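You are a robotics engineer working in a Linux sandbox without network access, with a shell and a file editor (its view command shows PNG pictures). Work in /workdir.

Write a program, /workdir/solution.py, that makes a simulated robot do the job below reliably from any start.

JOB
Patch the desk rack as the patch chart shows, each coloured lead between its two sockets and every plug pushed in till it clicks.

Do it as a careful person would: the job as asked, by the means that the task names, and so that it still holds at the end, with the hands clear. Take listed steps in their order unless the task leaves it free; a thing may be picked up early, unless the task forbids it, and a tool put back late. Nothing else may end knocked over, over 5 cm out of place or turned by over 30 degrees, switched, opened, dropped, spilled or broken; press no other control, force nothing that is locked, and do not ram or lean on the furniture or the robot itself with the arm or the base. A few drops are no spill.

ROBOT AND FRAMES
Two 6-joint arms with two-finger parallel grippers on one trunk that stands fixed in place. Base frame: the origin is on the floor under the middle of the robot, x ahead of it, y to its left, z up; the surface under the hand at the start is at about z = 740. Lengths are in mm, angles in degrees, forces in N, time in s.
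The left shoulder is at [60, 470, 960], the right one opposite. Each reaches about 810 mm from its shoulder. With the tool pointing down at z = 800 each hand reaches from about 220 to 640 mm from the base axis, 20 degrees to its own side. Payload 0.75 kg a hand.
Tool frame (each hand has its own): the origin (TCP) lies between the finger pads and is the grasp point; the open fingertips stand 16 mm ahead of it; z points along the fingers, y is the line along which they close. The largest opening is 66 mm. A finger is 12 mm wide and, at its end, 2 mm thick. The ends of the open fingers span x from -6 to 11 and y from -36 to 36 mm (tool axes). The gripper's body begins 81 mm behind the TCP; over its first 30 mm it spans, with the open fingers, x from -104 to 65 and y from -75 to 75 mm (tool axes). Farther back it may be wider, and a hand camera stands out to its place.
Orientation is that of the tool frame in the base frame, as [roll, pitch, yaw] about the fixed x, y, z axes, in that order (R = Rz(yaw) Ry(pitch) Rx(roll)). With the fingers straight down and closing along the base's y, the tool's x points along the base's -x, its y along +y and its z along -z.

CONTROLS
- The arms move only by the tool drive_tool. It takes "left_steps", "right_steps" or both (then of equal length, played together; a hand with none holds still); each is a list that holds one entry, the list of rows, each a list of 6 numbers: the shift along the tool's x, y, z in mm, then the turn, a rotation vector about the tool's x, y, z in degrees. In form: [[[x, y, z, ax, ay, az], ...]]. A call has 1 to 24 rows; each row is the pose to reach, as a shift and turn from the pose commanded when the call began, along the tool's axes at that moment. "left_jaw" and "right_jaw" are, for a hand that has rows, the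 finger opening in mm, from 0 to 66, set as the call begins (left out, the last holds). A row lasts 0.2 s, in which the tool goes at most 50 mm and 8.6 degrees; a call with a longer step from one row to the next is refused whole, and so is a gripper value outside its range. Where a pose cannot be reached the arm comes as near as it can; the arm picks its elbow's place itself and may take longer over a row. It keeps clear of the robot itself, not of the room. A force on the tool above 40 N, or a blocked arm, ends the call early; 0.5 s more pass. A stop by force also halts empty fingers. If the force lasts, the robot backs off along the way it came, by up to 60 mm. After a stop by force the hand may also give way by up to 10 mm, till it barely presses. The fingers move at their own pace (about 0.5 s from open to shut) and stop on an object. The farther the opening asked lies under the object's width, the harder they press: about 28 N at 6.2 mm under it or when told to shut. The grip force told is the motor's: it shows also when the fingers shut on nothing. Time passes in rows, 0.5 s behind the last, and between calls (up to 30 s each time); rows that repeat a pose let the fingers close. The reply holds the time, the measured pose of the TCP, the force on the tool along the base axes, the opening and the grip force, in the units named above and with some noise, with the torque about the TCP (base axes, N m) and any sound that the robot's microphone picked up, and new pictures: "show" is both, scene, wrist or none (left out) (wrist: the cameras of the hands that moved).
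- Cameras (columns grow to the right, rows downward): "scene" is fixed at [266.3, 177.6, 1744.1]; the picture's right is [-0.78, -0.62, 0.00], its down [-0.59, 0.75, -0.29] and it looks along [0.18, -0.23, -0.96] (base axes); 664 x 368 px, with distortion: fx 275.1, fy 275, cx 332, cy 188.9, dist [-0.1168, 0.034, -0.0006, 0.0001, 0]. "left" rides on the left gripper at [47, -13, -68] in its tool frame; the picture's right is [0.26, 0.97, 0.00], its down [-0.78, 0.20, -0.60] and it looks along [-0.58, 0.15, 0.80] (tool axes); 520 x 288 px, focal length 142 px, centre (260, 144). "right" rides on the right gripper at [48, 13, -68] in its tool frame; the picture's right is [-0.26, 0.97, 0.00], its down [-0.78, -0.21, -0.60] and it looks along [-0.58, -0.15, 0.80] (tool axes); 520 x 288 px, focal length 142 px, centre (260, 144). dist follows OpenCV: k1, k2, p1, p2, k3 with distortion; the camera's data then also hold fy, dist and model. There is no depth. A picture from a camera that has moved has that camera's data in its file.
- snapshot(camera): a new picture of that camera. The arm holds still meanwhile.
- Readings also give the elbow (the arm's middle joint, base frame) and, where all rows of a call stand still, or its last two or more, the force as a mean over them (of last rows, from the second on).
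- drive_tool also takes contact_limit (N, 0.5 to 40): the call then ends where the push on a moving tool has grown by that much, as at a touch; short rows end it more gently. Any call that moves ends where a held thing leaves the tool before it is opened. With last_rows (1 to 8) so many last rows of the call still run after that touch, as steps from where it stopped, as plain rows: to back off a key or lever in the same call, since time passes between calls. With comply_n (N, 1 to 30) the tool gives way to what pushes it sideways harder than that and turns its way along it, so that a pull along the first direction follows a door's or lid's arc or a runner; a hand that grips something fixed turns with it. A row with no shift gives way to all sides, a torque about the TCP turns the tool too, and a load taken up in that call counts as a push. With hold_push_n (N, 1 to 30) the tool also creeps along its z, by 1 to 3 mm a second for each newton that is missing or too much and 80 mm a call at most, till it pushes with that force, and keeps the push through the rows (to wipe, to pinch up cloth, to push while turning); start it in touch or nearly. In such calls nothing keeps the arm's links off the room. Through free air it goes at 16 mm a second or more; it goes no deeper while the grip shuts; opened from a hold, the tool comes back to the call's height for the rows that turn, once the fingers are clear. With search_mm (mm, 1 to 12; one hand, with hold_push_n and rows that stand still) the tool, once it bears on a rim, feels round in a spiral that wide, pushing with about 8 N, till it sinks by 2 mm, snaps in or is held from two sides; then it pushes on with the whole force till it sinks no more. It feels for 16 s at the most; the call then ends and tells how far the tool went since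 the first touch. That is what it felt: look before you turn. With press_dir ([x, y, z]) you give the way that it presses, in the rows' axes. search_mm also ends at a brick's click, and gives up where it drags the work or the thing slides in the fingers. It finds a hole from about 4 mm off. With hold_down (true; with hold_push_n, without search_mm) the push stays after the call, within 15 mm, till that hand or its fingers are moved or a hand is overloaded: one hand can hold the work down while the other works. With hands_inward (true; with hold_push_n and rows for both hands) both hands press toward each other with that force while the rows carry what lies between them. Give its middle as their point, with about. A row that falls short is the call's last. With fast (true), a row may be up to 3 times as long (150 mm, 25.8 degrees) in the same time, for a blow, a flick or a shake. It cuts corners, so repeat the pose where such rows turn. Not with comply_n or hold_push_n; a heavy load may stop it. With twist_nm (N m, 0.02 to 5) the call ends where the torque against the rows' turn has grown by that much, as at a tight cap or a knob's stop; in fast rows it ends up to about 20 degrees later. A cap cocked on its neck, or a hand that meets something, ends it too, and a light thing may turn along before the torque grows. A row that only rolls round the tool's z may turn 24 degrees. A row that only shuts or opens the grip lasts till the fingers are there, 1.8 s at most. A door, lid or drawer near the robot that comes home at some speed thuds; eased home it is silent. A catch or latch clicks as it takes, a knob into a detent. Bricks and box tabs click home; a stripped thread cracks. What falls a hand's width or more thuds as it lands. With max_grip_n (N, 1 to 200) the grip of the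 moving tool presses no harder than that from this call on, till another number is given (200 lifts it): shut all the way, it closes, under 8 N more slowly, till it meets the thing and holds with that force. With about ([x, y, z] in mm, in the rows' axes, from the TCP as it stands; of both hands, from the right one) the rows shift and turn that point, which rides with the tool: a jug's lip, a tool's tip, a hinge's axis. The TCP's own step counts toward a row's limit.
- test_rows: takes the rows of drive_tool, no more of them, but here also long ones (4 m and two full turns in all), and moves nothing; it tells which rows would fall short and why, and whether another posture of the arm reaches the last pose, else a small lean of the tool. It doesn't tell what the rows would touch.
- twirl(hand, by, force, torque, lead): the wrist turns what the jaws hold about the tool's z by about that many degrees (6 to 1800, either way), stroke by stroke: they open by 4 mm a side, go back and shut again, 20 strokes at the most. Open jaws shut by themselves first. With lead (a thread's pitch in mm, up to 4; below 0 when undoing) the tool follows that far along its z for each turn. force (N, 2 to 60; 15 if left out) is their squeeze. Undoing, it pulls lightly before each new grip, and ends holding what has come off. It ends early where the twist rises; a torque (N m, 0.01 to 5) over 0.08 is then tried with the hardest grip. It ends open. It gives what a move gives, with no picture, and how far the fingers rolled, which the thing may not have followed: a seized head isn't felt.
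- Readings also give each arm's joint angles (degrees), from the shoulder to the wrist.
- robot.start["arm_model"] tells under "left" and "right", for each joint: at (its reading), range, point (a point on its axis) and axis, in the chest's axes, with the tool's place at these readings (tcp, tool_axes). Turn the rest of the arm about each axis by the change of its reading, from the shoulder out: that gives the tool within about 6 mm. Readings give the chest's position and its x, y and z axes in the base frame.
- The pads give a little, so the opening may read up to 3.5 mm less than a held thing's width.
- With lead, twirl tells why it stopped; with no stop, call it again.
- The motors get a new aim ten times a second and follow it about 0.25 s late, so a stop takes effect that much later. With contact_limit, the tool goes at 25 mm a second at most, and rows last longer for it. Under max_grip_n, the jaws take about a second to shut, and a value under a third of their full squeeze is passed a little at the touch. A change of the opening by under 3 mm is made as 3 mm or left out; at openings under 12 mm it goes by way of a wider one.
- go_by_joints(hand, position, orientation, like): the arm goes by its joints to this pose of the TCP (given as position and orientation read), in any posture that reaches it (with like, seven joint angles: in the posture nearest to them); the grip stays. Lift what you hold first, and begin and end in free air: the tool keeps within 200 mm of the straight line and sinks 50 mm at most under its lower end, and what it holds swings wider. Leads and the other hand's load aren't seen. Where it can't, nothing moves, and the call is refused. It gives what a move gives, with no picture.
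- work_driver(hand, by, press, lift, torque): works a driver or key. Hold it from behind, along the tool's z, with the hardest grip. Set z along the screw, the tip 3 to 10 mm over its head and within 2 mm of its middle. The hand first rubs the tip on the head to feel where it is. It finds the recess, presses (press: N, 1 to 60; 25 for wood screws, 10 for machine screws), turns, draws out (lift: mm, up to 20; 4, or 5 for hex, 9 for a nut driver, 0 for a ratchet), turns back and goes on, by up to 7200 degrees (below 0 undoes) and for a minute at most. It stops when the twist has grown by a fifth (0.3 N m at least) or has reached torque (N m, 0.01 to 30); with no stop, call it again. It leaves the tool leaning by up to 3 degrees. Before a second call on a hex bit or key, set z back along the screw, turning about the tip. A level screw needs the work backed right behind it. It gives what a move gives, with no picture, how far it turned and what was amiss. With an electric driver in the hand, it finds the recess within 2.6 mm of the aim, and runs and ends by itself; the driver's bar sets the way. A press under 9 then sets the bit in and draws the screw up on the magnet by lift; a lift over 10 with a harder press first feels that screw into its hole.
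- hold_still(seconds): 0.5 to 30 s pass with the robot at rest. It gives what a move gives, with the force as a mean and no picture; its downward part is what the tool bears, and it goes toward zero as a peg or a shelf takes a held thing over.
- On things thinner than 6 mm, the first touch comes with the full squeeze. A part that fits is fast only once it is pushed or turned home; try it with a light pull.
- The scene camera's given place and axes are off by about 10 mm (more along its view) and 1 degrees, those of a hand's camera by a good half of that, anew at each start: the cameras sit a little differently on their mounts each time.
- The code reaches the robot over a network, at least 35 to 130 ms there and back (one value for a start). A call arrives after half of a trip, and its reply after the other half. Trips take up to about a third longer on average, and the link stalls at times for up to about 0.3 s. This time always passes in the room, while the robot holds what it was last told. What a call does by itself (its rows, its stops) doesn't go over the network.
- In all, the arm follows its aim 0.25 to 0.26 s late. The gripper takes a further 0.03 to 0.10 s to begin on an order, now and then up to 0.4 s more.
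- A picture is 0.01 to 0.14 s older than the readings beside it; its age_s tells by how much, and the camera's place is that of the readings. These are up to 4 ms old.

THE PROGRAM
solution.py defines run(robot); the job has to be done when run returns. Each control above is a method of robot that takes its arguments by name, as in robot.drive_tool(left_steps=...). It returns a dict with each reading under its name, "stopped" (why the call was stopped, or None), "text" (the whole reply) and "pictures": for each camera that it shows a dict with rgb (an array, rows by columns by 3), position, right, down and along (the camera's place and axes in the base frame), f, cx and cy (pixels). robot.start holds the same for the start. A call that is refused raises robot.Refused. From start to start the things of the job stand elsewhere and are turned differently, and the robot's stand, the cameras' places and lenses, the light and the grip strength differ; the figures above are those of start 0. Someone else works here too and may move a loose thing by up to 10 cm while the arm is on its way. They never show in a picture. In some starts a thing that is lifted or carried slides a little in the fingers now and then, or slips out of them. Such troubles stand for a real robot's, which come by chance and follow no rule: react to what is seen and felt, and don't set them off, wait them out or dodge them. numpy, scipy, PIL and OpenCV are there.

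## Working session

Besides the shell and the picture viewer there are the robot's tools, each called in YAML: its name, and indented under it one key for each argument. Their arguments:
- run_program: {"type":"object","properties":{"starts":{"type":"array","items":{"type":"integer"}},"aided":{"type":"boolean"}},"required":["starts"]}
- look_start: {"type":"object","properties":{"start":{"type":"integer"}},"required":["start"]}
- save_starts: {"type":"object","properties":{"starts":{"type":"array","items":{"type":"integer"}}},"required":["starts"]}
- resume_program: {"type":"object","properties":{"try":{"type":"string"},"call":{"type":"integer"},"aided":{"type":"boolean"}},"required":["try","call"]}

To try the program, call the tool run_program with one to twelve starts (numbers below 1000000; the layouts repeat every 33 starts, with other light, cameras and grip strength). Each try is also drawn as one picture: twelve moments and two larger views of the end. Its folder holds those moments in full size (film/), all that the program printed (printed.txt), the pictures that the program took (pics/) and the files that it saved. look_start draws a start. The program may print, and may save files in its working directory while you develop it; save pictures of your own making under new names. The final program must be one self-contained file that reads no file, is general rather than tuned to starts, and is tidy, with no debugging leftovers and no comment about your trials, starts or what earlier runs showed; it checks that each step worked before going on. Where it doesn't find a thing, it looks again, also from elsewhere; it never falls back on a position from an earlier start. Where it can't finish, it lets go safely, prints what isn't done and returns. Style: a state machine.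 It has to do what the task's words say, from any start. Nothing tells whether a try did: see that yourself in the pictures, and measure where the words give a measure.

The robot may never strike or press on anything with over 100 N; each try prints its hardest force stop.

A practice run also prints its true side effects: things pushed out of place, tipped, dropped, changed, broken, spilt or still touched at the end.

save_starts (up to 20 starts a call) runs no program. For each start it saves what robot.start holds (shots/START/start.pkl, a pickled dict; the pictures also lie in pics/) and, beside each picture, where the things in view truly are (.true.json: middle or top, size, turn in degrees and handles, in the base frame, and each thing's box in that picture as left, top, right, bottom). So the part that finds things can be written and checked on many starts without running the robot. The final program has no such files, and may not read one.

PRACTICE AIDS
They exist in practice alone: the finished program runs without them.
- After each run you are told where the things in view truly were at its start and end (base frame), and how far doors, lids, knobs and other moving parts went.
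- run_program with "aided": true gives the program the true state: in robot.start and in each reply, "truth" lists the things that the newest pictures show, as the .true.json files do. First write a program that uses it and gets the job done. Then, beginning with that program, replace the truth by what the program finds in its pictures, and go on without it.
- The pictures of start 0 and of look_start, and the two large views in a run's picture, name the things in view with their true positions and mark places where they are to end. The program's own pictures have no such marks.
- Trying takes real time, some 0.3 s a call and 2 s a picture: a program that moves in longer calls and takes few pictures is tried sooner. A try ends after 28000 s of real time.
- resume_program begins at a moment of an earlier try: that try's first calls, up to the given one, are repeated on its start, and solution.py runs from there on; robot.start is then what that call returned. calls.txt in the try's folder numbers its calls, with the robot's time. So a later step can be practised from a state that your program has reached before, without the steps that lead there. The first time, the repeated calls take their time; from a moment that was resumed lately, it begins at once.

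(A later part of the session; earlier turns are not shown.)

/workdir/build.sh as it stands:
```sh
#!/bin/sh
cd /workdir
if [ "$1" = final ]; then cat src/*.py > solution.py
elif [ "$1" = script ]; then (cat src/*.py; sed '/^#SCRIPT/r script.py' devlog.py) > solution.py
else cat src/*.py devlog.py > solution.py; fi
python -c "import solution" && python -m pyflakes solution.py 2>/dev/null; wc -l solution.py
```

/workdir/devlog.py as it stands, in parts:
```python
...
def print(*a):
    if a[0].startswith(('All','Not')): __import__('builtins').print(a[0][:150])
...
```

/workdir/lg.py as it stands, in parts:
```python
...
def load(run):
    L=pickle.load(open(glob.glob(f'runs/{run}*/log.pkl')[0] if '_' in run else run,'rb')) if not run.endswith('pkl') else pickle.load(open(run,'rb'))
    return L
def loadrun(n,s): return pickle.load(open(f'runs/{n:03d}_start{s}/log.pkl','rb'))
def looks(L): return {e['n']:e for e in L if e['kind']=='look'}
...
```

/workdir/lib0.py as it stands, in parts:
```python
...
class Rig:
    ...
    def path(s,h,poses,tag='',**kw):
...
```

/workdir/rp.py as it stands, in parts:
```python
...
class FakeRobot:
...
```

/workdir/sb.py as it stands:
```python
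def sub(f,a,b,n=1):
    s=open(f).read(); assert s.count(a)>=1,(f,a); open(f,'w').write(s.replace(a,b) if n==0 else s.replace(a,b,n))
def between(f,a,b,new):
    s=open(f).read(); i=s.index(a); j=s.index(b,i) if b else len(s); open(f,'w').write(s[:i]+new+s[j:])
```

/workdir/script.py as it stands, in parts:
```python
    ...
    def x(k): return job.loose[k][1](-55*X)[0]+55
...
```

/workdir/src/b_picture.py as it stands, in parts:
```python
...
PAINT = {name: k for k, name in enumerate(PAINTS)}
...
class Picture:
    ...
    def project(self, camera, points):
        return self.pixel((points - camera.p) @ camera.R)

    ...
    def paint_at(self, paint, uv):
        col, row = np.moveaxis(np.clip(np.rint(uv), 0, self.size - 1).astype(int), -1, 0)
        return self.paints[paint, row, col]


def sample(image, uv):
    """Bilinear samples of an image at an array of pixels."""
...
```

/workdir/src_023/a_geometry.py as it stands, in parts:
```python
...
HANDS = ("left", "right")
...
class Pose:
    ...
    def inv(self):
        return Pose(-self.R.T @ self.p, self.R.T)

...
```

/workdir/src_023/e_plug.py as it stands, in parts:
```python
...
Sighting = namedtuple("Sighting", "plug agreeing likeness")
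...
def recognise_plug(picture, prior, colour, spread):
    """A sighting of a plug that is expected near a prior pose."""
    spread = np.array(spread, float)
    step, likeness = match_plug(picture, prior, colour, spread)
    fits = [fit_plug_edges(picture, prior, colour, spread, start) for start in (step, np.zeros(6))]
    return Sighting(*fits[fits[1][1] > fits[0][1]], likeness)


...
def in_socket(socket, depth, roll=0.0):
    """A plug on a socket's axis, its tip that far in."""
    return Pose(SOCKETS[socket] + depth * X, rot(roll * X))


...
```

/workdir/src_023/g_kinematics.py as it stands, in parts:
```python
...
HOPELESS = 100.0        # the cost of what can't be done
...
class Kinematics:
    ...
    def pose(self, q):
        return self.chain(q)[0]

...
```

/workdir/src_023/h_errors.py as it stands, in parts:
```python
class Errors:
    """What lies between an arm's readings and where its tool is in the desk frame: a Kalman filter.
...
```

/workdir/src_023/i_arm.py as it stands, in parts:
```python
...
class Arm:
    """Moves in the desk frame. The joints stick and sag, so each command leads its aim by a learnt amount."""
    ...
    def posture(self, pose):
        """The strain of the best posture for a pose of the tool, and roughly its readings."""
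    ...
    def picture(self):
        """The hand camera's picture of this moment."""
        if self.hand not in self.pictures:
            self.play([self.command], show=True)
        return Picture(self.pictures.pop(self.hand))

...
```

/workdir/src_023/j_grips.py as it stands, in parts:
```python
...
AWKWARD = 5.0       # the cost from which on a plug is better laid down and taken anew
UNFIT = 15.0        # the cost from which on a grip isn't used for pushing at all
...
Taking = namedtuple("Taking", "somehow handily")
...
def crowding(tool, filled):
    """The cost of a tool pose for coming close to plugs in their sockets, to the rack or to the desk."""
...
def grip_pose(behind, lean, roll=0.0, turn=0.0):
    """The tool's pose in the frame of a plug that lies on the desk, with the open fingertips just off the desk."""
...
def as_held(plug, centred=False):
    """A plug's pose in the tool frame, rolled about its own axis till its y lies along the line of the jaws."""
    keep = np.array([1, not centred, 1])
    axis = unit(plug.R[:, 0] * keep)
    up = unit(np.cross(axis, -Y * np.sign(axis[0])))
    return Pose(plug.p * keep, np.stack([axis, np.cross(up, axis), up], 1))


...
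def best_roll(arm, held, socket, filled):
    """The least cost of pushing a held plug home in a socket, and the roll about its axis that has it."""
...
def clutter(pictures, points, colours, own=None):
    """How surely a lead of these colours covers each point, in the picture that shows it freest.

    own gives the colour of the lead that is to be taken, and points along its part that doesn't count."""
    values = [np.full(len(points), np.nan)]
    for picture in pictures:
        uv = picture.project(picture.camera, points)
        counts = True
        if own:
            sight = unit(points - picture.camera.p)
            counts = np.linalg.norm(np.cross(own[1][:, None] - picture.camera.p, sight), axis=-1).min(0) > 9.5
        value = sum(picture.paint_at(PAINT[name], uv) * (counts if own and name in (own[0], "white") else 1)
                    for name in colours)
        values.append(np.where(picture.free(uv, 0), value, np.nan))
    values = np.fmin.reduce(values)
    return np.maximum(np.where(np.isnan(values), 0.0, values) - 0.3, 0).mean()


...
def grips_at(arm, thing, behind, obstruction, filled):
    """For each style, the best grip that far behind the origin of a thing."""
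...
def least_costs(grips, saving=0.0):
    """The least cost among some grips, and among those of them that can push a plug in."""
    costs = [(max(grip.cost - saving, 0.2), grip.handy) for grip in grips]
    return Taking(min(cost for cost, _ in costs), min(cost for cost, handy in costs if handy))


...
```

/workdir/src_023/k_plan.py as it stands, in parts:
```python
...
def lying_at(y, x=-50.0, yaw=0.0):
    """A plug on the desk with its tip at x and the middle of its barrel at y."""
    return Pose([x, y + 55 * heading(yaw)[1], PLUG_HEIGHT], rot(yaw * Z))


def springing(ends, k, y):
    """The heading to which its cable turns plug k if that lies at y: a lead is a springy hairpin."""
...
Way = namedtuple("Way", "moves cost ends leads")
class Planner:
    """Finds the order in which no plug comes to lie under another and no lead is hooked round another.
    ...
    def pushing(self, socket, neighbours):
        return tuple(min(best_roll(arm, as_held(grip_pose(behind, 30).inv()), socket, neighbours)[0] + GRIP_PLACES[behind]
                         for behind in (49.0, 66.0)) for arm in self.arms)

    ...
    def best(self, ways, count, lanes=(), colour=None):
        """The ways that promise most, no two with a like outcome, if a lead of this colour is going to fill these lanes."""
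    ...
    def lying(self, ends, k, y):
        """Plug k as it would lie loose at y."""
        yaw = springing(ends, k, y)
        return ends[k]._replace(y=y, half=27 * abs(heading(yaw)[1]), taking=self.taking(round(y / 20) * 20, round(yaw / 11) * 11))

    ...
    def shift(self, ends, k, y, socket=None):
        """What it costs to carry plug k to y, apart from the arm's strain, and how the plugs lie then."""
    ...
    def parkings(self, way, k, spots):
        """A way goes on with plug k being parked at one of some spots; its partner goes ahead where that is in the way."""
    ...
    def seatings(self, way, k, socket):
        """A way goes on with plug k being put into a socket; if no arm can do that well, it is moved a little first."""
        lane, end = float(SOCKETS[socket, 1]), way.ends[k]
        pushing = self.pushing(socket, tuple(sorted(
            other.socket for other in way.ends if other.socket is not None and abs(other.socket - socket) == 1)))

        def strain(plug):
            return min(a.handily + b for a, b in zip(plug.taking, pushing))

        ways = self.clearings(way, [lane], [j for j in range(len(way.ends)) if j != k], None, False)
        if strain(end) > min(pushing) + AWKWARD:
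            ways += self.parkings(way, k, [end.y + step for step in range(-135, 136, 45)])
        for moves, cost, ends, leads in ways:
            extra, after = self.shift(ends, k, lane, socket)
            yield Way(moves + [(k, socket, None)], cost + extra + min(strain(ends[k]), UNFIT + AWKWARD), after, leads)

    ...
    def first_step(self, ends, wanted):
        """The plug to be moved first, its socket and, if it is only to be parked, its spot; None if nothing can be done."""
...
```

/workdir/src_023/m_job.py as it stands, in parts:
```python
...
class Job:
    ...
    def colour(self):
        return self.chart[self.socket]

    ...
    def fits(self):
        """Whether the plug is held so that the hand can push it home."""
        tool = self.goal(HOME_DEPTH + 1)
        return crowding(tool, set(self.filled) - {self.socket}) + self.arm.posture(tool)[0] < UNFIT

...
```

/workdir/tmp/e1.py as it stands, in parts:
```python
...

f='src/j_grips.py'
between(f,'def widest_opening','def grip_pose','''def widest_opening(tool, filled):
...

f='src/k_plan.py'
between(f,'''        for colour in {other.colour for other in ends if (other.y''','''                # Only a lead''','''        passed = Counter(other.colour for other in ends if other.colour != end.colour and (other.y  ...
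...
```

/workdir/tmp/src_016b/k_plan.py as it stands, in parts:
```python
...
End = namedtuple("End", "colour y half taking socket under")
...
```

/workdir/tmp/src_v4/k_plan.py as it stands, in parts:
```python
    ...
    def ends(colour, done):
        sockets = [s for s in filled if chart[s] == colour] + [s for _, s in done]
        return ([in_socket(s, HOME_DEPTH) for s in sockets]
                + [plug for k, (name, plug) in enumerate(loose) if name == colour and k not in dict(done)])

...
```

View /workdir/tmp/m.png

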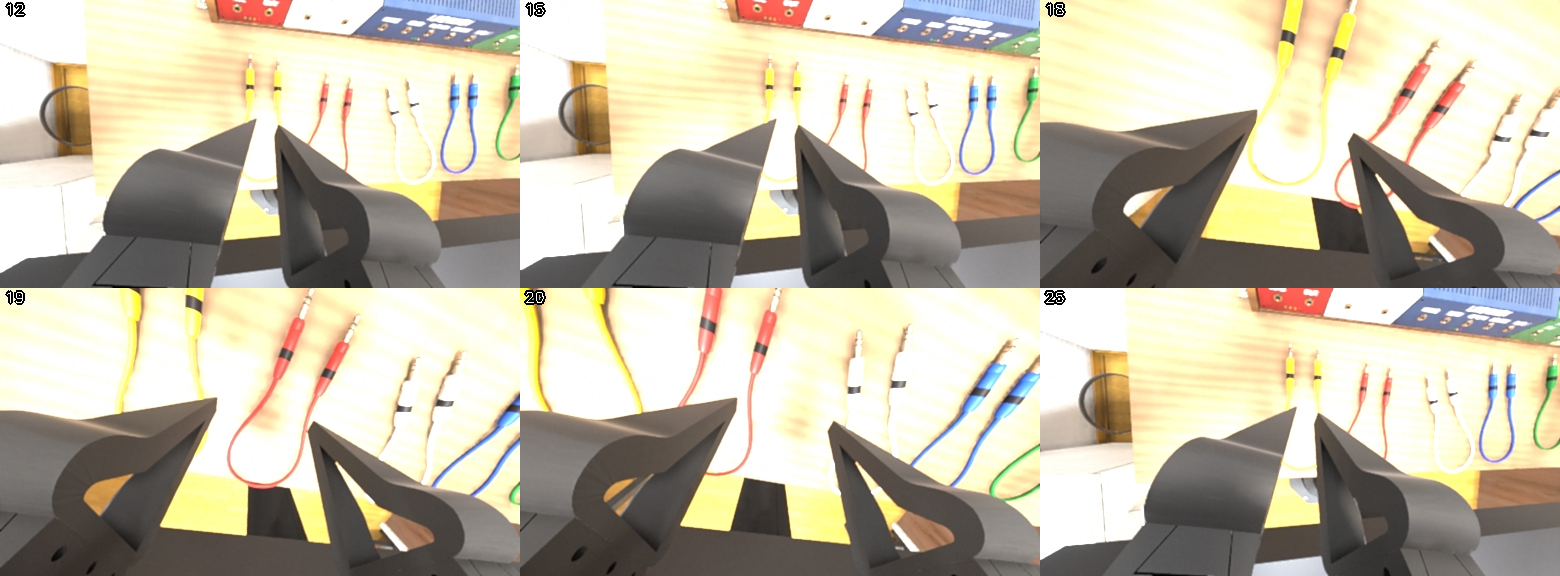

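```bash
cd /workdir; python - <<'E'
from sb import *
sub('src/e_plug.py','''    """A sighting of a plug that is expected near a prior pose."""
''','''    """A sighting of a plug that is expected near a prior pose; allowance is made for colours that are washed out."""
''')
sub('src/e_plug.py','''    return Sighting(*fits[fits[1][1] > fits[0][1]], likeness)
''','''    plug, agreeing = fits[fits[1][1] > fits[0][1]]
    glare = sample(picture.glare, picture.project(picture.camera, plug([-50 * X])))[0]
    return Sighting(plug, agreeing, likeness * (1 + max(0.6 * glare, (agreeing - 60) / 40)))
''')
sub('src/j_grips.py','''        value = sum(picture.paint_at(PAINT[name], uv) * (counts if own and name in (own[0], "white") else 1)
                    for name in colours)
''','''        weights = {own and own[0]: counts, "white": counts * (1 - sample(picture.glare, uv))}
        value = sum(picture.paint_at(PAINT[name], uv) * weights.get(name, 1) for name in colours)
''')
E
./build.sh
cat > tmp/c7.py <<'E'
import sys; sys.path.insert(0,'.')
from lg import *
st=pickle.load(open('shots/7/start.pkl','rb'))
L=loadrun(23,40); K=looks(L)
A=[Arm(FakeRobot(st),h) for h in HANDS]
for a in A:
    e=[e for n,e in K.items() if e['h']==a.hand and n<=60][-1]
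    a.errors=Errors(a.kinematics,e['origin'],15); a.errors.state=e['ekf']; print(a.hand,e['origin'],a.errors.origin,e['ekf'][:12].round(1))
for a in A:
  for so in (4,5,6,7):
    print(a.hand,so,[tuple(np.round(best_roll(a,as_held(grip_pose(b,l).inv()),so,{}),1).tolist()) for b,l in((42,30),(49,30),(57,30),(66,30),(72,30),(49,24))])
a=A[1]
for roll in (0,-10,10,18,26,33,40):
    t=in_socket(5,26,roll)@as_held(grip_pose(42,30).inv()).inv(); print(roll,a.posture(t),crowding(t,set()))
for y in (-153,-120,-90,-60,-30): print(y,[round(least_costs(grips_at(a,lying_at(y),49.0,0.0,{})).handily,1) for a in A])
E
python tmp/c7.py
```

```text
2481 solution.py
left [553.63  23.95 740.  ] [553.63  23.95 740.  ] [-10.  -12.7   3.7  -0.    0.    0.   -0.6   0.4  -0.2   2.3  -2.4  -4.1]
right [553.63  23.95 740.  ] [553.63  23.95 740.  ] [ -3.2 -17.6   2.3  -0.    0.   -0.   -0.3  -0.    0.    1.   -0.7  -1.3]
left 4 [(0.0, -0.0), (0.0, -0.0), (0.0, -0.0), (0.0, -0.0), (0.0, -0.0), (0.0, -0.0)]
left 5 [(0.0, -0.0), (0.0, -0.0), (0.0, -0.0), (0.0, -0.0), (0.0, -0.0), (0.0, -0.0)]
left 6 [(0.0, -0.0), (0.0, -0.0), (0.0, -0.0), (0.0, -0.0), (0.0, -0.0), (0.1, -10.0)]
left 7 [(0.3, -18.0), (0.3, -18.0), (0.3, -18.0), (0.1, -10.0), (0.1, -10.0), (0.4, -18.0)]
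right 4 [(inf, -10.0), (inf, -10.0), (inf, -10.0), (inf, -10.0), (117.2, 40.0), (inf, -10.0)]
right 5 [(106.9, 40.0), (105.6, 40.0), (104.1, 40.0), (102.7, 40.0), (101.8, 40.0), (107.0, 40.0)]
right 6 [(0.7, 26.0), (0.7, 26.0), (0.7, 26.0), (0.3, 18.0), (0.3, 18.0), (0.7, 26.0)]
right 7 [(0.1, 10.0), (0.1, 10.0), (0.1, 10.0), (0.1, 0.0), (0.0, 0.0), (0.1, 10.0)]
0 (inf, None) 0.0
-10 (inf, None) 0.0
10 (inf, None) 0.0
18 (inf, None) 0.0
26 (inf, None) 0.0
33 (np.float64(108.92021417702206), array([  51.69,   70.92,   34.23,  -11.49,   32.83, -111.52])) 0.0
40 (np.float64(105.35804099625034), array([  50.59,   67.36,   44.21,   -5.91,   20.77, -113.41])) 0.0
-153 [inf, 0.2]
-120 [np.float64(109.4), 0.2]
-90 [np.float64(1.6), 0.2]
-60 [np.float64(0.6), 0.2]
-30 [0.2, 0.2]
```

```bash
cd /workdir; ls runs/*/log.pkl | sed 's/runs.//;s/.log.pkl//' | tr '\n' ' '; df -h . | tail -1; python - <<'E'
from sb import *
sub('src/k_plan.py','''            ways += self.parkings(way, k, [end.y + step for step in range(-135, 136, 45)])
''','''            spots = [y for y in end.y + np.arange(-220, 221, 20) if strain(self.lying(way.ends, k, y)) < strain(end)]
            ways += self.best(list(self.parkings(way, k, spots)), 12, weigh=lambda parked: strain(parked.ends[k]))
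''') if 0 else None
sub('src/k_plan.py','''            ways += self.parkings(way, k, [end.y + step for step in range(-135, 136, 45)])
''','''            ways += sorted(self.parkings(way, k, end.y + np.arange(-220, 221, 20)),
                           key=lambda parked: parked.cost + strain(parked.ends[k]))[:4]
''')
sub('src/k_plan.py','min(strain(ends[k]), UNFIT + AWKWARD)','min(strain(ends[k]), HOPELESS / 2)')
E
./build.sh; timeout 550 python fe2.py "40,56,33,34,38,39,54,57" | cut -c1-220
```

```text
004_start0 005_start0 006_start10 007_start10 008_start10 009_start10 010_start0 010_start10 011_start0 011_start1 011_start11 011_start17 011_start19 011_start32 011_start7 011_start9 012_start0 012_start1 012_start11 012_start17 012_start19 012_start32 012_start7 012_start9 014_start0 014_start1 014_start13 014_start14 014_start22 014_start23 014_start26 014_start28 014_start29 014_start31 014_start4 014_start6 015_start10 015_start11 015_start12 015_start15 015_start16 015_start17 015_start2 015_start3 015_start5 015_start7 015_start8 015_start9 016_start1 016_start12 016_start13 016_start18 016_start19 016_start20 016_start21 016_start24 016_start25 016_start27 016_start30 016_start32 017_start1 017_start11 017_start13 017_start15 017_start17 017_start19 017_start27 017_start3 017_start30 017_start32 017_start4 017_start8 018_start1 018_start13 018_start15 018_start22 018_start24 018_start27 018_start30 018_start4 018_start6 018_start8 019_start0 019_start13 019_start14 019_start19 019_start23 019_start25 019_start26 019_start28 019_start29 019_start31 019_start5 019_start7 021_start44 021_start49 022_start25 022_start37 022_start41 022_start44 022_start46 022_start47 022_start48 022_start52 022_start55 022_start58 022_start60 022_start61 023_start33 023_start34 023_start38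 023_start39 023_start40 023_start54 023_start56 023_start57 023_start59 023_start62 023_start63 023_start64 /dev/vda        252G   17G   65G  21% /
2482 solution.py
40 o554,24 [] y306~432 y262~366 r144>1 r132>2 b-153>5(3) b-128>9 g-335~-365 g-284>11 w1>6 w-60>10 g-365>7(3) y366>3 y354>4 [bg=2 bw=2 gw=2] | 22s max 8
56 o528,-60 [] w-17~-55 w32>6 b-177>9 b-116>5 y341~415 y288~365 r194>1 r142>2 y365>3 y354>4 w-55>10 g-302>11 g-370>7(3) [bg=2 bw=2 gw=2] | 17s max 6
33 o550,-77 [] y274~416 y227~366 r163>1 r132>2 w-34~-55 w12>6 b-193>9 b-116>5 w-55~-105 g-323>11 g-250>7 w-105>10 y366>3 y354>4 [bg=2 bw=2 gw=2] | 18s max 6
34 o565,35 [ry=3] y228~137 w20~-55 w72>6 b-84~-84 b-84>5 b-128>9 y278~255 r173>1 y255~189 r132>2(5) y137>4 y189>3 w-55~-105 g-320>11 g-250>7 w-105>10 [bg=2 bw=2 gw=2] | 102s max 38
38 o551,-11 [] w28~-54 w80>6 b-157>9 b-112>5 y279~416 y228~366 r193>1 r137>2 y366>3 y354>4 w-60~-105 g-287>11 g-234>7 w-105>10 [bg=2 bw=2 gw=2] | 15s max 5
39 o569,6 [ry=3] y306~365(3) r136>1 r132~222 y262~122 r222>2 y365>3 y116>4 w-26~-55 w26>6 b-167>9 b-116>5 g-285>11 w-55~-105 g-233>7 w-105>10 [bg=2 bw=2 gw=2] | 52s max 19
54 o507,76 [bg=3] g-267~-327 b-140~-270 y282~416 y231~366 r144>1 r132>2 w3>6 g-327~-432 g-215>11 b-270>9 b-110>5 w-60>10 g-432>7(3) y366>3 y354>4 [bg=2 bw=2 gw=2] | 95s max 25
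57 o550,53 [] w28~-54 w79>6 b-140>9 b-88>5 w-60~-105 g-326>11 g-250>7 y303~432 y251~366 r211>1 r159>2 w-105>10 y366>3 y354>4 [bg=2 bw=2 gw=2] | 22s max 8
```

```bash
cd /workdir; sed -i 's/end.y + np.arange(-220, 221, 20)/end.y + np.arange(-180, 181, 20)/' src/k_plan.py; ./build.sh; cat > tmp/c8.py <<'E'
import sys; sys.path.insert(0,'.')
from lg import *
import time
run,s=int(sys.argv[1]),int(sys.argv[2])
st=pickle.load(open('shots/%d/start.pkl'%(s%33),'rb'))
L=loadrun(run,s)
chart={1: "red", 2: "red", 3: "yellow", 4: "yellow", 5: "blue", 9: "blue", 6: "white", 10: "white",7: "green", 11: "green"}
A=[Arm(FakeRobot(st),h) for h in HANDS]; k=0
for e in L:
    if e['kind']=='look':
        a=A[e['h']=='right']; a.errors=Errors(a.kinematics,e['origin'],15); a.errors.state=e['ekf']
    if e['kind']=='plan':
        k+=1
        if k in eval('['+sys.argv[3]+']'):
            PL=Planner(A,chart); ends=[End(*x) for x in e['ends']]; ends=[x._replace(taking=x.taking and [Taking(*t) for t in x.taking]) for x in ends]
            t=time.time(); PL.first_step(ends,[s for s in chart if all(x.socket!=s for x in ends)])
            print(k,'%.0fs %.1f'%(time.time()-t,PL.plan.cost),' '.join('%s%.0f%s'%(ends[k].colour[0],ends[k].y,'>%d'%so if sp is None else '~%.0f'%sp) for k,so,sp in PL.plan.moves))
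E
python tmp/c8.py 23 40 1,3,5,6,20
```

```text
2482 solution.py
1 7s 36.4 y305~415 y260~365 r144>1 r94>2 y260>3 y305>4 b-153~27 b-153>5 b-205>9 g-336~-365 g-284>11 w1>6 w-47>10 g-336>7
3 6s 37.6 r144>1 r92>2 w5>6 b-153~-121 b-205>9 b-153~-41 b-153>5 y365>3 y417>4 w-52~-105 g-284~-255 g-335>11 g-284>7 w-52>10
5 2s 31.3 b-153~27 b-153>5 b-205>9 g-336~-365 g-284>11 w1>6 w-51>10 g-336>7 y365>3 y417>4
6 2s 30.9 b-153~27 b-153>5 b-205>9 g-336~-365 g-284>11 w1>6 w-51>10 g-336>7 y365>3 y417>4
20 2s 27.2 b-145~35 b-145>5 b-206>9 g-335~-365 g-284>11 w1>6 w-48>10 g-335>7 y365>3 y417>4
```

```bash
cd /workdir; cat >> tmp/c8.py <<'E'
            if len(sys.argv)>4:
                kk=int(np.argmin([abs(x.y-float(sys.argv[4])) for x in ends])); print(PL.pushing(5,()))
                for w in PL.parkings(Way([],0.,ends,[]),kk,ends[kk].y+np.arange(0,261,20)):
                    x=w.ends[kk]; print('%.0f cost %.1f'%(x.y,w.cost),'yaw %.0f'%springing(ends,kk,x.y),np.round(x.taking,1).tolist(), 'seat %.1f'%PL.shift(w.ends,kk,50.,5)[0])
E
python tmp/c8.py 23 40 5 -153
```

```text
5 2s 31.3 b-153~27 b-153>5 b-205>9 g-336~-365 g-284>11 w1>6 w-51>10 g-336>7 y365>3 y417>4
(np.float64(0.15480238182672684), np.float64(103.16132337911682))
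-153 cost 1.5 yaw 0 [[inf, inf], [0.2, 0.2]] seat 3.2
-133 cost 1.7 yaw 4 [[inf, inf], [0.2, 0.2]] seat 3.2
-113 cost 2.1 yaw 8 [[inf, inf], [0.2, 0.2]] seat 3.2
-93 cost 3.4 yaw 12 [[106.9, 106.9], [0.2, 0.2]] seat 3.3
-73 cost 11.0 yaw 16 [[101.2, 101.2], [0.2, 0.2]] seat 4.4
-53 cost 26.4 yaw 20 [[0.3, 0.3], [0.2, 0.2]] seat 6.2
-33 cost 23.1 yaw 24 [[0.2, 0.2], [0.2, 0.2]] seat 3.8
-13 cost 25.7 yaw 28 [[0.2, 0.2], [0.2, 0.2]] seat 4.3
7 cost 31.1 yaw 32 [[0.2, 0.2], [0.2, 0.2]] seat 4.6
27 cost 14.9 yaw 36 [[0.2, 0.2], [0.2, 0.2]] seat 2.9
47 cost 59.4 yaw 40 [[0.2, 0.2], [99.9, 99.9]] seat 1.7
67 cost 60.9 yaw 44 [[0.2, 0.2], [104.8, 104.8]] seat 1.6
87 cost 64.5 yaw 48 [[0.2, 0.2], [112.1, 112.1]] seat 0.8
107 cost 123.5 yaw 52 [[0.2, 0.2], [inf, inf]] seat 0.3
```

run_program:
  starts: [40,56,68,69,75,76,78,83,84,86,98,73]
  aided: true

```text
start 40: the program ran to its end; ended at 886 s after 339 calls; force stops 0; side effects: none; picture: runs/024_start40/film.png
truly, at the start (base frame, mm): red patch lead middle [292.0, 173.0, 744.0]; red patch plug middle [418.0, 182.0, 747.0], turned -98.0 degrees; red patch plug middle [411.0, 130.0, 747.0], turned -98.0 degrees; yellow patch lead middle [281.0, 357.0, 743.0]; yellow patch plug middle [406.0, 340.0, 747.0], turned -109.0 degrees; yellow patch plug middle [389.0, 291.0, 747.0], turned -109.0 degrees; blue patch lead middle [329.0, -130.0, 744.0]; blue patch plug middle [455.0, -115.0, 747.0], turned -95.0 degrees; blue patch plug middle [450.0, -167.0, 747.0], turned -95.0 degrees; white patch lead middle [320.0, 20.0, 744.0]; white patch plug middle [445.0, 42.0, 747.0], turned -92.0 degrees; white patch plug middle [443.0, -10.0, 747.0], turned -92.0 degrees; green patch lead middle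 [366.0, -252.0, 744.0]; green patch plug middle [493.0, -247.0, 747.0], turned -99.0 degrees; green patch plug middle [484.0, -298.0, 747.0], turned -99.0 degrees
truly, at the end (base frame, mm): red patch lead middle [413.0, 315.0, 762.0]; red patch plug middle [536.0, 350.0, 774.0], turned -90.0 degrees; red patch plug middle [537.0, 284.0, 774.0], turned -90.0 degrees; yellow patch lead middle [424.0, 171.0, 763.0]; yellow patch plug middle [537.0, 141.0, 774.0], turned -91.0 degrees; yellow patch plug middle [537.0, 216.0, 774.0], turned -89.0 degrees; blue patch lead middle [426.0, -28.0, 761.0]; blue patch plug middle [536.0, 89.0, 774.0], turned -88.0 degrees; blue patch plug middle [537.0, -135.0, 773.0], turned -92.0 degrees; white patch lead middle [429.0, -78.0, 763.0]; white patch plug middle [537.0, 39.0, 774.0], turned -89.0 degrees; white patch plug middle [537.0, -204.0, 774.0], turned -90.0 degrees; green patch lead middle [439.0, -139.0, 766.0]; green patch plug middle [537.0, -269.0, 774.0], turned -91.0 degrees; green patch plug middle [537.0, -11.0, 774.0], turned -88.0 degrees
All leads are patched.

start 56: the program ran to its end; ended at 893 s after 367 calls; force stops 0; side effects: none; picture: runs/024_start56/film.png
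truly, at the start (base frame, mm): red patch lead middle [316.0, 120.0, 744.0]; red patch plug middle [442.0, 131.0, 747.0], turned -97.0 degrees; red patch plug middle [436.0, 79.0, 747.0], turned -97.0 degrees; yellow patch lead middle [335.0, 252.0, 744.0]; yellow patch plug middle [459.0, 278.0, 747.0], turned -90.0 degrees; yellow patch plug middle [459.0, 226.0, 747.0], turned -90.0 degrees; blue patch lead middle [339.0, -219.0, 744.0]; blue patch plug middle [461.0, -184.0, 747.0], turned -86.0 degrees; blue patch plug middle [465.0, -236.0, 747.0], turned -86.0 degrees; white patch lead middle [318.0, -93.0, 744.0]; white patch plug middle [424.0, -24.0, 747.0], turned -69.0 degrees; white patch plug middle [443.0, -73.0, 747.0], turned -69.0 degrees; green patch lead middle [367.0, -387.0, 744.0]; green patch plug middle [491.0, -361.0, 747.0], turned -90.0 degrees; green patch plug middle [491.0, -413.0, 747.0], turned -90.0 degrees
truly, at the end (base frame, mm): red patch lead middle [414.0, 217.0, 762.0]; red patch plug middle [537.0, 250.0, 774.0], turned -90.0 degrees; red patch plug middle [537.0, 184.0, 774.0], turned -90.0 degrees; yellow patch lead middle [425.0, 64.0, 761.0]; yellow patch plug middle [537.0, 41.0, 774.0], turned -91.0 degrees; yellow patch plug middle [536.0, 115.0, 773.0], turned -89.0 degrees; blue patch lead middle [425.0, -124.0, 763.0]; blue patch plug middle [537.0, -11.0, 774.0], turned -88.0 degrees; blue patch plug middle [537.0, -235.0, 774.0], turned -92.0 degrees; white patch lead middle [429.0, -178.0, 765.0]; white patch plug middle [537.0, -61.0, 774.0], turned -88.0 degrees; white patch plug middle [537.0, -303.0, 774.0], turned -92.0 degrees; green patch lead middle [439.0, -239.0, 766.0]; green patch plug middle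 [537.0, -369.0, 774.0], turned -91.0 degrees; green patch plug middle [537.0, -111.0, 774.0], turned -88.0 degrees
All leads are patched.

start 68: the program ran to its end; ended at 814 s after 324 calls; force stops 0; side effects: none; picture: runs/024_start68/film.png
truly, at the start (base frame, mm): red patch lead middle [346.0, 143.0, 744.0]; red patch plug middle [469.0, 117.0, 747.0], turned -114.0 degrees; red patch plug middle [448.0, 69.0, 747.0], turned -113.0 degrees; yellow patch lead middle [293.0, 222.0, 746.0]; yellow patch plug middle [412.0, 267.0, 747.0], turned -81.0 degrees; yellow patch plug middle [420.0, 212.0, 747.0], turned -84.0 degrees; blue patch lead middle [353.0, -221.0, 747.0]; blue patch plug middle [479.0, -222.0, 747.0], turned -102.0 degrees; blue patch plug middle [470.0, -265.0, 747.0], turned -99.0 degrees; white patch lead middle [364.0, -173.0, 744.0]; white patch plug middle [467.0, -106.0, 747.0], turned -69.0 degrees; white patch plug middle [491.0, -151.0, 747.0], turned -69.0 degrees; green patch lead middle [367.0, -355.0, 744.0]; green patch plug middle [489.0, -324.0, 747.0], turned -87.0 degrees; green patch plug middle [492.0, -375.0, 747.0], turned -87.0 degrees
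truly, at the end (base frame, mm): red patch lead middle [413.0, 214.0, 765.0]; red patch plug middle [537.0, 250.0, 774.0], turned -90.0 degrees; red patch plug middle [537.0, 184.0, 774.0], turned -90.0 degrees; yellow patch lead middle [423.0, 78.0, 762.0]; yellow patch plug middle [537.0, 41.0, 774.0], turned -91.0 degrees; yellow patch plug middle [537.0, 115.0, 774.0], turned -89.0 degrees; blue patch lead middle [425.0, -124.0, 763.0]; blue patch plug middle [537.0, -11.0, 774.0], turned -88.0 degrees; blue patch plug middle [537.0, -235.0, 774.0], turned -91.0 degrees; white patch lead middle [429.0, -180.0, 763.0]; white patch plug middle [536.0, -61.0, 774.0], turned -88.0 degrees; white patch plug middle [537.0, -304.0, 774.0], turned -91.0 degrees; green patch lead middle [432.0, -240.0, 767.0]; green patch plug middle [536.0, -111.0, 774.0], turned -88.0 degrees; green patch plug middle [537.0, -369.0, 774.0], turned -92.0 degrees
All leads are patched.

start 69: the program ran to its end; ended at 940 s after 373 calls; force stops 0; side effects: none; picture: runs/024_start69/film.png
truly, at the start (base frame, mm): red patch lead middle [353.0, 80.0, 744.0]; red patch plug middle [483.0, 88.0, 747.0], turned -98.0 degrees; red patch plug middle [467.0, 39.0, 747.0], turned -96.0 degrees; yellow patch lead middle [350.0, 98.0, 747.0]; yellow patch plug middle [431.0, 194.0, 747.0], turned -52.0 degrees; yellow patch plug middle [464.0, 155.0, 748.0], turned -53.0 degrees; blue patch lead middle [341.0, -190.0, 744.0]; blue patch plug middle [466.0, -208.0, 747.0], turned -110.0 degrees; blue patch plug middle [448.0, -257.0, 747.0], turned -110.0 degrees; white patch lead middle [343.0, -31.0, 744.0]; white patch plug middle [470.0, -31.0, 747.0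], turned -102.0 degrees; white patch plug middle [459.0, -82.0, 747.0], turned -101.0 degrees; green patch lead middle [287.0, -396.0, 743.0]; green patch plug middle [408.0, -358.0, 747.0], turned -85.0 degrees; green patch plug middle [413.0, -410.0, 747.0], turned -84.0 degrees
truly, at the end (base frame, mm): red patch lead middle [413.0, 164.0, 762.0]; red patch plug middle [537.0, 200.0, 774.0], turned -90.0 degrees; red patch plug middle [537.0, 134.0, 774.0], turned -90.0 degrees; yellow patch lead middle [425.0, 16.0, 762.0]; yellow patch plug middle [537.0, -9.0, 774.0], turned -91.0 degrees; yellow patch plug middle [537.0, 66.0, 774.0], turned -89.0 degrees; blue patch lead middle [426.0, -173.0, 759.0]; blue patch plug middle [537.0, -61.0, 774.0], turned -88.0 degrees; blue patch plug middle [537.0, -285.0, 774.0], turned -91.0 degrees; white patch lead middle [435.0, -231.0, 768.0]; white patch plug middle [537.0, -354.0, 774.0], turned -91.0 degrees; white patch plug middle [537.0, -111.0, 774.0], turned -89.0 degrees; green patch lead middle [433.0, -291.0, 767.0]; green patch plug middle [537.0, -161.0, 774.0], turned -88.0 degrees; green patch plug middle [537.0, -419.0, 774.0], turned -92.0 degrees
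All leads are patched.

start 75: the program ran to its end; ended at 855 s after 328 calls; force stops 0; side effects: none; picture: runs/024_start75/film.png
truly, at the start (base frame, mm): red patch lead middle [295.0, 104.0, 744.0]; red patch plug middle [400.0, 167.0, 747.0], turned -71.0 degrees; red patch plug middle [423.0, 122.0, 747.0], turned -71.0 degrees; yellow patch lead middle [297.0, 256.0, 744.0]; yellow patch plug middle [390.0, 341.0, 747.0], turned -59.0 degrees; yellow patch plug middle [416.0, 296.0, 747.0], turned -59.0 degrees; blue patch lead middle [275.0, -91.0, 744.0]; blue patch plug middle [392.0, -38.0, 747.0], turned -78.0 degrees; blue patch plug middle [398.0, -91.0, 747.0], turned -75.0 degrees; white patch lead middle [291.0, 43.0, 746.0]; white patch plug middle [412.0, 79.0, 747.0], turned -86.0 degrees; white patch plug middle [418.0, 20.0, 747.0], turned -88.0 degrees; green patch lead middle [296.0, -229.0, 748.0]; green patch plug middle [421.0, -205.0, 747.0], turned 107.0 degrees; green patch plug middle [400.0, -246.0, 748.0], turned 72.0 degrees
truly, at the end (base frame, mm): red patch lead middle [363.0, 315.0, 763.0]; red patch plug middle [487.0, 350.0, 774.0], turned -90.0 degrees; red patch plug middle [487.0, 284.0, 774.0], turned -90.0 degrees; yellow patch lead middle [374.0, 168.0, 762.0]; yellow patch plug middle [487.0, 141.0, 774.0], turned -91.0 degrees; yellow patch plug middle [487.0, 216.0, 774.0], turned -90.0 degrees; blue patch lead middle [375.0, -23.0, 763.0]; blue patch plug middle [487.0, 89.0, 774.0], turned -88.0 degrees; blue patch plug middle [486.0, -135.0, 774.0], turned -92.0 degrees; white patch lead middle [379.0, -80.0, 764.0]; white patch plug middle [487.0, 39.0, 774.0], turned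 -89.0 degrees; white patch plug middle [487.0, -204.0, 774.0], turned -90.0 degrees; green patch lead middle [385.0, -138.0, 771.0]; green patch plug middle [487.0, -11.0, 774.0], turned 92.0 degrees; green patch plug middle [487.0, -269.0, 774.0], turned 88.0 degrees
All leads are patched.

start 76: the program ran to its end; ended at 837 s after 329 calls; force stops 0; side effects: none; picture: runs/024_start76/film.png
truly, at the start (base frame, mm): red patch lead middle [326.0, 111.0, 746.0]; red patch plug middle [454.0, 114.0, 747.0], turned -100.0 degrees; red patch plug middle [441.0, 52.0, 748.0], turned -106.0 degrees; yellow patch lead middle [284.0, 296.0, 743.0]; yellow patch plug middle [410.0, 295.0, 747.0], turned -102.0 degrees; yellow patch plug middle [399.0, 244.0, 747.0], turned -102.0 degrees; blue patch lead middle [284.0, -142.0, 743.0]; blue patch plug middle [408.0, -119.0, 747.0], turned -92.0 degrees; blue patch plug middle [407.0, -171.0, 747.0], turned -92.0 degrees; white patch lead middle [358.0, 12.0, 744.0]; white patch plug middle [481.0, -14.0, 747.0], turned -114.0 degrees; white patch plug middle [461.0, -61.0, 747.0], turned -113.0 degrees; green patch lead middle [334.0, -225.0, 744.0]; green patch plug middle [464.0, -231.0, 747.0], turned -118.0 degrees; green patch plug middle [439.0, -277.0, 747.0], turned -117.0 degrees
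truly, at the end (base frame, mm): red patch lead middle [422.0, 267.0, 763.0]; red patch plug middle [537.0, 234.0, 774.0], turned -90.0 degrees; red patch plug middle [537.0, 300.0, 774.0], turned -89.0 degrees; yellow patch lead middle [423.0, 123.0, 763.0]; yellow patch plug middle [537.0, 91.0, 774.0], turned -91.0 degrees; yellow patch plug middle [537.0, 166.0, 774.0], turned -89.0 degrees; blue patch lead middle [426.0, -75.0, 763.0]; blue patch plug middle [537.0, 39.0, 774.0], turned -88.0 degrees; blue patch plug middle [537.0, -185.0, 774.0], turned -91.0 degrees; white patch lead middle [429.0, -130.0, 762.0]; white patch plug middle [537.0, -11.0, 774.0], turned -88.0 degrees; white patch plug middle [537.0, -254.0, 774.0], turned -91.0 degrees; green patch lead middle [439.0, -190.0, 772.0]; green patch plug middle [537.0, -319.0, 774.0], turned -92.0 degrees; green patch plug middle [537.0, -60.0, 774.0], turned -90.0 degrees
All leads are patched.

start 78: the program ran to its end; ended at 1069 s after 426 calls; force stops 0; side effects: none; picture: runs/024_start78/film.png
truly, at the start (base frame, mm): red patch lead middle [301.0, 207.0, 744.0]; red patch plug middle [427.0, 194.0, 747.0], turned -108.0 degrees; red patch plug middle [411.0, 144.0, 747.0], turned -108.0 degrees; yellow patch lead middle [286.0, 324.0, 744.0]; yellow patch plug middle [412.0, 332.0, 747.0], turned -98.0 degrees; yellow patch plug middle [405.0, 281.0, 747.0], turned -98.0 degrees; blue patch lead middle [293.0, -105.0, 744.0]; blue patch plug middle [415.0, -73.0, 747.0], turned -87.0 degrees; blue patch plug middle [418.0, -125.0, 747.0], turned -87.0 degrees; white patch lead middle [301.0, 33.0, 744.0]; white patch plug middle [426.0, 56.0, 747.0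], turned -91.0 degrees; white patch plug middle [424.0, 4.0, 747.0], turned -91.0 degrees; green patch lead middle [297.0, -228.0, 744.0]; green patch plug middle [422.0, -212.0, 747.0], turned -94.0 degrees; green patch plug middle [418.0, -264.0, 747.0], turned -94.0 degrees
truly, at the end (base frame, mm): red patch lead middle [363.0, 265.0, 763.0]; red patch plug middle [487.0, 300.0, 774.0], turned -90.0 degrees; red patch plug middle [486.0, 234.0, 774.0], turned -90.0 degrees; yellow patch lead middle [374.0, 121.0, 763.0]; yellow patch plug middle [487.0, 90.0, 774.0], turned -90.0 degrees; yellow patch plug middle [487.0, 166.0, 774.0], turned -89.0 degrees; blue patch lead middle [377.0, -73.0, 759.0]; blue patch plug middle [487.0, 39.0, 774.0], turned -88.0 degrees; blue patch plug middle [487.0, -185.0, 774.0], turned -92.0 degrees; white patch lead middle [385.0, -133.0, 769.0]; white patch plug middle [487.0, -253.0, 774.0], turned -91.0 degrees; white patch plug middle [487.0, -11.0, 774.0], turned -89.0 degrees; green patch lead middle [382.0, -190.0, 766.0]; green patch plug middle [486.0, -61.0, 774.0], turned -88.0 degrees; green patch plug middle [486.0, -319.0, 774.0], turned -92.0 degrees
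All leads are patched.

start 83: the program ran to its end; ended at 913 s after 357 calls; force stops 0; side effects: none; picture: runs/024_start83/film.png
truly, at the start (base frame, mm): red patch lead middle [292.0, 71.0, 744.0]; red patch plug middle [418.0, 64.0, 747.0], turned -105.0 degrees; red patch plug middle [405.0, 14.0, 747.0], turned -105.0 degrees; yellow patch lead middle [248.0, 195.0, 744.0]; yellow patch plug middle [369.0, 231.0, 747.0], turned -85.0 degrees; yellow patch plug middle [374.0, 179.0, 747.0], turned -85.0 degrees; blue patch lead middle [292.0, -156.0, 744.0]; blue patch plug middle [420.0, -201.0, 747.0], turned -119.0 degrees; blue patch plug middle [371.0, -246.0, 747.0], turned -123.0 degrees; white patch lead middle [310.0, -178.0, 750.0]; white patch plug middle [356.0, -62.0, 747.0], turned -36.0 degrees; white patch plug middle [428.0, -108.0, 748.0], turned -50.0 degrees; green patch lead middle [311.0, -327.0, 744.0]; green patch plug middle [437.0, -321.0, 747.0], turned -99.0 degrees; green patch plug middle [429.0, -372.0, 747.0], turned -99.0 degrees
truly, at the end (base frame, mm): red patch lead middle [372.0, 217.0, 763.0]; red patch plug middle [487.0, 184.0, 774.0], turned -91.0 degrees; red patch plug middle [487.0, 250.0, 774.0], turned -90.0 degrees; yellow patch lead middle [373.0, 74.0, 763.0]; yellow patch plug middle [487.0, 41.0, 774.0], turned -91.0 degrees; yellow patch plug middle [487.0, 116.0, 774.0], turned -89.0 degrees; blue patch lead middle [375.0, -125.0, 762.0]; blue patch plug middle [487.0, -11.0, 774.0], turned -88.0 degrees; blue patch plug middle [487.0, -235.0, 774.0], turned -92.0 degrees; white patch lead middle [379.0, -178.0, 767.0]; white patch plug middle [487.0, -303.0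, 774.0], turned 88.0 degrees; white patch plug middle [487.0, -61.0, 774.0], turned 91.0 degrees; green patch lead middle [382.0, -240.0, 769.0]; green patch plug middle [487.0, -111.0, 774.0], turned -88.0 degrees; green patch plug middle [487.0, -369.0, 774.0], turned -92.0 degrees
All leads are patched.

start 84: the program ran to its end; ended at 944 s after 378 calls; force stops 0; side effects: none; picture: runs/024_start84/film.png
truly, at the start (base frame, mm): red patch lead middle [287.0, 173.0, 744.0]; red patch plug middle [412.0, 141.0, 747.0], turned -116.0 degrees; red patch plug middle [384.0, 95.0, 747.0], turned -117.0 degrees; yellow patch lead middle [365.0, 233.0, 744.0]; yellow patch plug middle [467.0, 279.0, 747.0], turned -61.0 degrees; yellow patch plug middle [492.0, 233.0, 747.0], turned -61.0 degrees; blue patch lead middle [339.0, -124.0, 744.0]; blue patch plug middle [461.0, -88.0, 747.0], turned -85.0 degrees; blue patch plug middle [465.0, -140.0, 747.0], turned -85.0 degrees; white patch lead middle [360.0, 72.0, 744.0]; white patch plug middle [486.0, 66.0, 747.0], turned -105.0 degrees; white patch plug middle [473.0, 16.0, 747.0], turned -104.0 degrees; green patch lead middle [327.0, -352.0, 744.0]; green patch plug middle [431.0, -281.0, 747.0], turned -67.0 degrees; green patch plug middle [451.0, -328.0, 747.0], turned -67.0 degrees
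truly, at the end (base frame, mm): red patch lead middle [413.0, 260.0, 765.0]; red patch plug middle [537.0, 300.0, 774.0], turned -90.0 degrees; red patch plug middle [537.0, 234.0, 774.0], turned -89.0 degrees; yellow patch lead middle [434.0, 157.0, 766.0]; yellow patch plug middle [537.0, 91.0, 774.0], turned -91.0 degrees; yellow patch plug middle [537.0, 165.0, 774.0], turned -89.0 degrees; blue patch lead middle [426.0, -72.0, 762.0]; blue patch plug middle [537.0, 39.0, 774.0], turned -88.0 degrees; blue patch plug middle [537.0, -185.0, 774.0], turned -92.0 degrees; white patch lead middle [429.0, -134.0, 763.0]; white patch plug middle [537.0, -11.0, 774.0], turned -88.0 degrees; white patch plug middle [537.0, -253.0, 774.0], turned -91.0 degrees; green patch lead middle [432.0, -191.0, 768.0]; green patch plug middle [537.0, -61.0, 774.0], turned -88.0 degrees; green patch plug middle [537.0, -319.0, 774.0], turned -92.0 degrees
All leads are patched.

start 86: the program ran to its end; ended at 793 s after 307 calls; force stops 0; side effects: none; picture: runs/024_start86/film.png
truly, at the start (base frame, mm): red patch lead middle [292.0, 122.0, 747.0]; red patch plug middle [394.0, 146.0, 748.0], turned 113.0 degrees; red patch plug middle [417.0, 103.0, 747.0], turned 75.0 degrees; yellow patch lead middle [331.0, 239.0, 744.0]; yellow patch plug middle [431.0, 317.0, 747.0], turned -64.0 degrees; yellow patch plug middle [454.0, 270.0, 747.0], turned -64.0 degrees; blue patch lead middle [342.0, -78.0, 744.0]; blue patch plug middle [458.0, -121.0, 747.0], turned -124.0 degrees; blue patch plug middle [433.0, -168.0, 747.0], turned -122.0 degrees; white patch lead middle [339.0, 9.0, 746.0]; white patch plug middle [467.0, -6.0, 747.0],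 turned -108.0 degrees; white patch plug middle [444.0, -61.0, 747.0], turned -112.0 degrees; green patch lead middle [340.0, -307.0, 744.0]; green patch plug middle [452.0, -247.0, 747.0], turned -74.0 degrees; green patch plug middle [466.0, -297.0, 747.0], turned -74.0 degrees
truly, at the end (base frame, mm): red patch lead middle [420.0, 264.0, 771.0]; red patch plug middle [537.0, 300.0, 774.0], turned 90.0 degrees; red patch plug middle [536.0, 234.0, 774.0], turned 89.0 degrees; yellow patch lead middle [424.0, 121.0, 763.0]; yellow patch plug middle [537.0, 91.0, 774.0], turned -91.0 degrees; yellow patch plug middle [537.0, 166.0, 774.0], turned -90.0 degrees; blue patch lead middle [425.0, -74.0, 764.0]; blue patch plug middle [537.0, 39.0, 774.0], turned -87.0 degrees; blue patch plug middle [537.0, -185.0, 774.0], turned -92.0 degrees; white patch lead middle [429.0, -130.0, 763.0]; white patch plug middle [537.0, -11.0, 774.0], turned -89.0 degrees; white patch plug middle [537.0, -254.0, 774.0], turned -91.0 degrees; green patch lead middle [432.0, -189.0, 767.0]; green patch plug middle [537.0, -61.0, 774.0], turned -88.0 degrees; green patch plug middle [537.0, -319.0, 774.0], turned -92.0 degrees
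All leads are patched.

start 98: the program ran to its end; ended at 974 s after 374 calls; force stops 0; side effects: none; picture: runs/024_start98/film.png
truly, at the start (base frame, mm): red patch lead middle [342.0, 243.0, 744.0]; red patch plug middle [470.0, 217.0, 747.0], turned -111.0 degrees; red patch plug middle [444.0, 177.0, 747.0], turned -110.0 degrees; yellow patch lead middle [302.0, 251.0, 748.0]; yellow patch plug middle [416.0, 307.0, 747.0], turned -76.0 degrees; yellow patch plug middle [427.0, 259.0, 749.0], turned -73.0 degrees; blue patch lead middle [328.0, -180.0, 747.0]; blue patch plug middle [429.0, -104.0, 747.0], turned -65.0 degrees; blue patch plug middle [453.0, -152.0, 747.0], turned -67.0 degrees; white patch lead middle [377.0, 111.0, 744.0]; white patch plug middle [493.0, 61.0, 747.0], turned -125.0 degrees; white patch plug middle [463.0, 19.0, 747.0], turned -125.0 degrees; green patch lead middle [343.0, -245.0, 744.0]; green patch plug middle [465.0, -211.0, 747.0], turned -86.0 degrees; green patch plug middle [468.0, -263.0, 747.0], turned -86.0 degrees
truly, at the end (base frame, mm): red patch lead middle [414.0, 317.0, 762.0]; red patch plug middle [537.0, 350.0, 774.0], turned -90.0 degrees; red patch plug middle [537.0, 284.0, 774.0], turned -90.0 degrees; yellow patch lead middle [424.0, 168.0, 762.0]; yellow patch plug middle [537.0, 140.0, 774.0], turned -90.0 degrees; yellow patch plug middle [537.0, 216.0, 774.0], turned -89.0 degrees; blue patch lead middle [426.0, -25.0, 757.0]; blue patch plug middle [537.0, 89.0, 774.0], turned -88.0 degrees; blue patch plug middle [537.0, -135.0, 774.0], turned -91.0 degrees; white patch lead middle [429.0, -80.0, 760.0]; white patch plug middle [536.0, 39.0, 774.0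], turned -88.0 degrees; white patch plug middle [537.0, -203.0, 774.0], turned -91.0 degrees; green patch lead middle [433.0, -140.0, 767.0]; green patch plug middle [537.0, -11.0, 774.0], turned -88.0 degrees; green patch plug middle [537.0, -269.0, 774.0], turned -92.0 degrees
All leads are patched.

start 73: the program ran to its end; ended at 917 s after 359 calls; force stops 0; side effects: none; picture: runs/024_start73/film.png
truly, at the start (base frame, mm): red patch lead middle [292.0, 173.0, 744.0]; red patch plug middle [418.0, 182.0, 747.0], turned -98.0 degrees; red patch plug middle [411.0, 130.0, 747.0], turned -98.0 degrees; yellow patch lead middle [281.0, 357.0, 743.0]; yellow patch plug middle [406.0, 340.0, 747.0], turned -109.0 degrees; yellow patch plug middle [389.0, 291.0, 747.0], turned -109.0 degrees; blue patch lead middle [329.0, -130.0, 744.0]; blue patch plug middle [455.0, -115.0, 747.0], turned -95.0 degrees; blue patch plug middle [450.0, -167.0, 747.0], turned -95.0 degrees; white patch lead middle [320.0, 20.0, 744.0]; white patch plug middle [445.0, 42.0, 747.0], turned -92.0 degrees; white patch plug middle [443.0, -10.0, 747.0], turned -92.0 degrees; green patch lead middle [366.0, -252.0, 744.0]; green patch plug middle [493.0, -247.0, 747.0], turned -99.0 degrees; green patch plug middle [484.0, -298.0, 747.0], turned -99.0 degrees
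truly, at the end (base frame, mm): red patch lead middle [413.0, 316.0, 763.0]; red patch plug middle [536.0, 350.0, 774.0], turned -90.0 degrees; red patch plug middle [536.0, 284.0, 774.0], turned -90.0 degrees; yellow patch lead middle [424.0, 172.0, 762.0]; yellow patch plug middle [537.0, 141.0, 774.0], turned -91.0 degrees; yellow patch plug middle [537.0, 216.0, 774.0], turned -89.0 degrees; blue patch lead middle [426.0, -26.0, 760.0]; blue patch plug middle [536.0, 89.0, 774.0], turned -88.0 degrees; blue patch plug middle [537.0, -135.0, 774.0], turned -91.0 degrees; white patch lead middle [429.0, -79.0, 763.0]; white patch plug middle [537.0, 39.0, 774.0], turned -88.0 degrees; white patch plug middle [537.0, -203.0, 774.0], turned -91.0 degrees; green patch lead middle [433.0, -140.0, 768.0]; green patch plug middle [537.0, -11.0, 774.0], turned -88.0 degrees; green patch plug middle [537.0, -269.0, 774.0], turned -92.0 degrees
All leads are patched.
```

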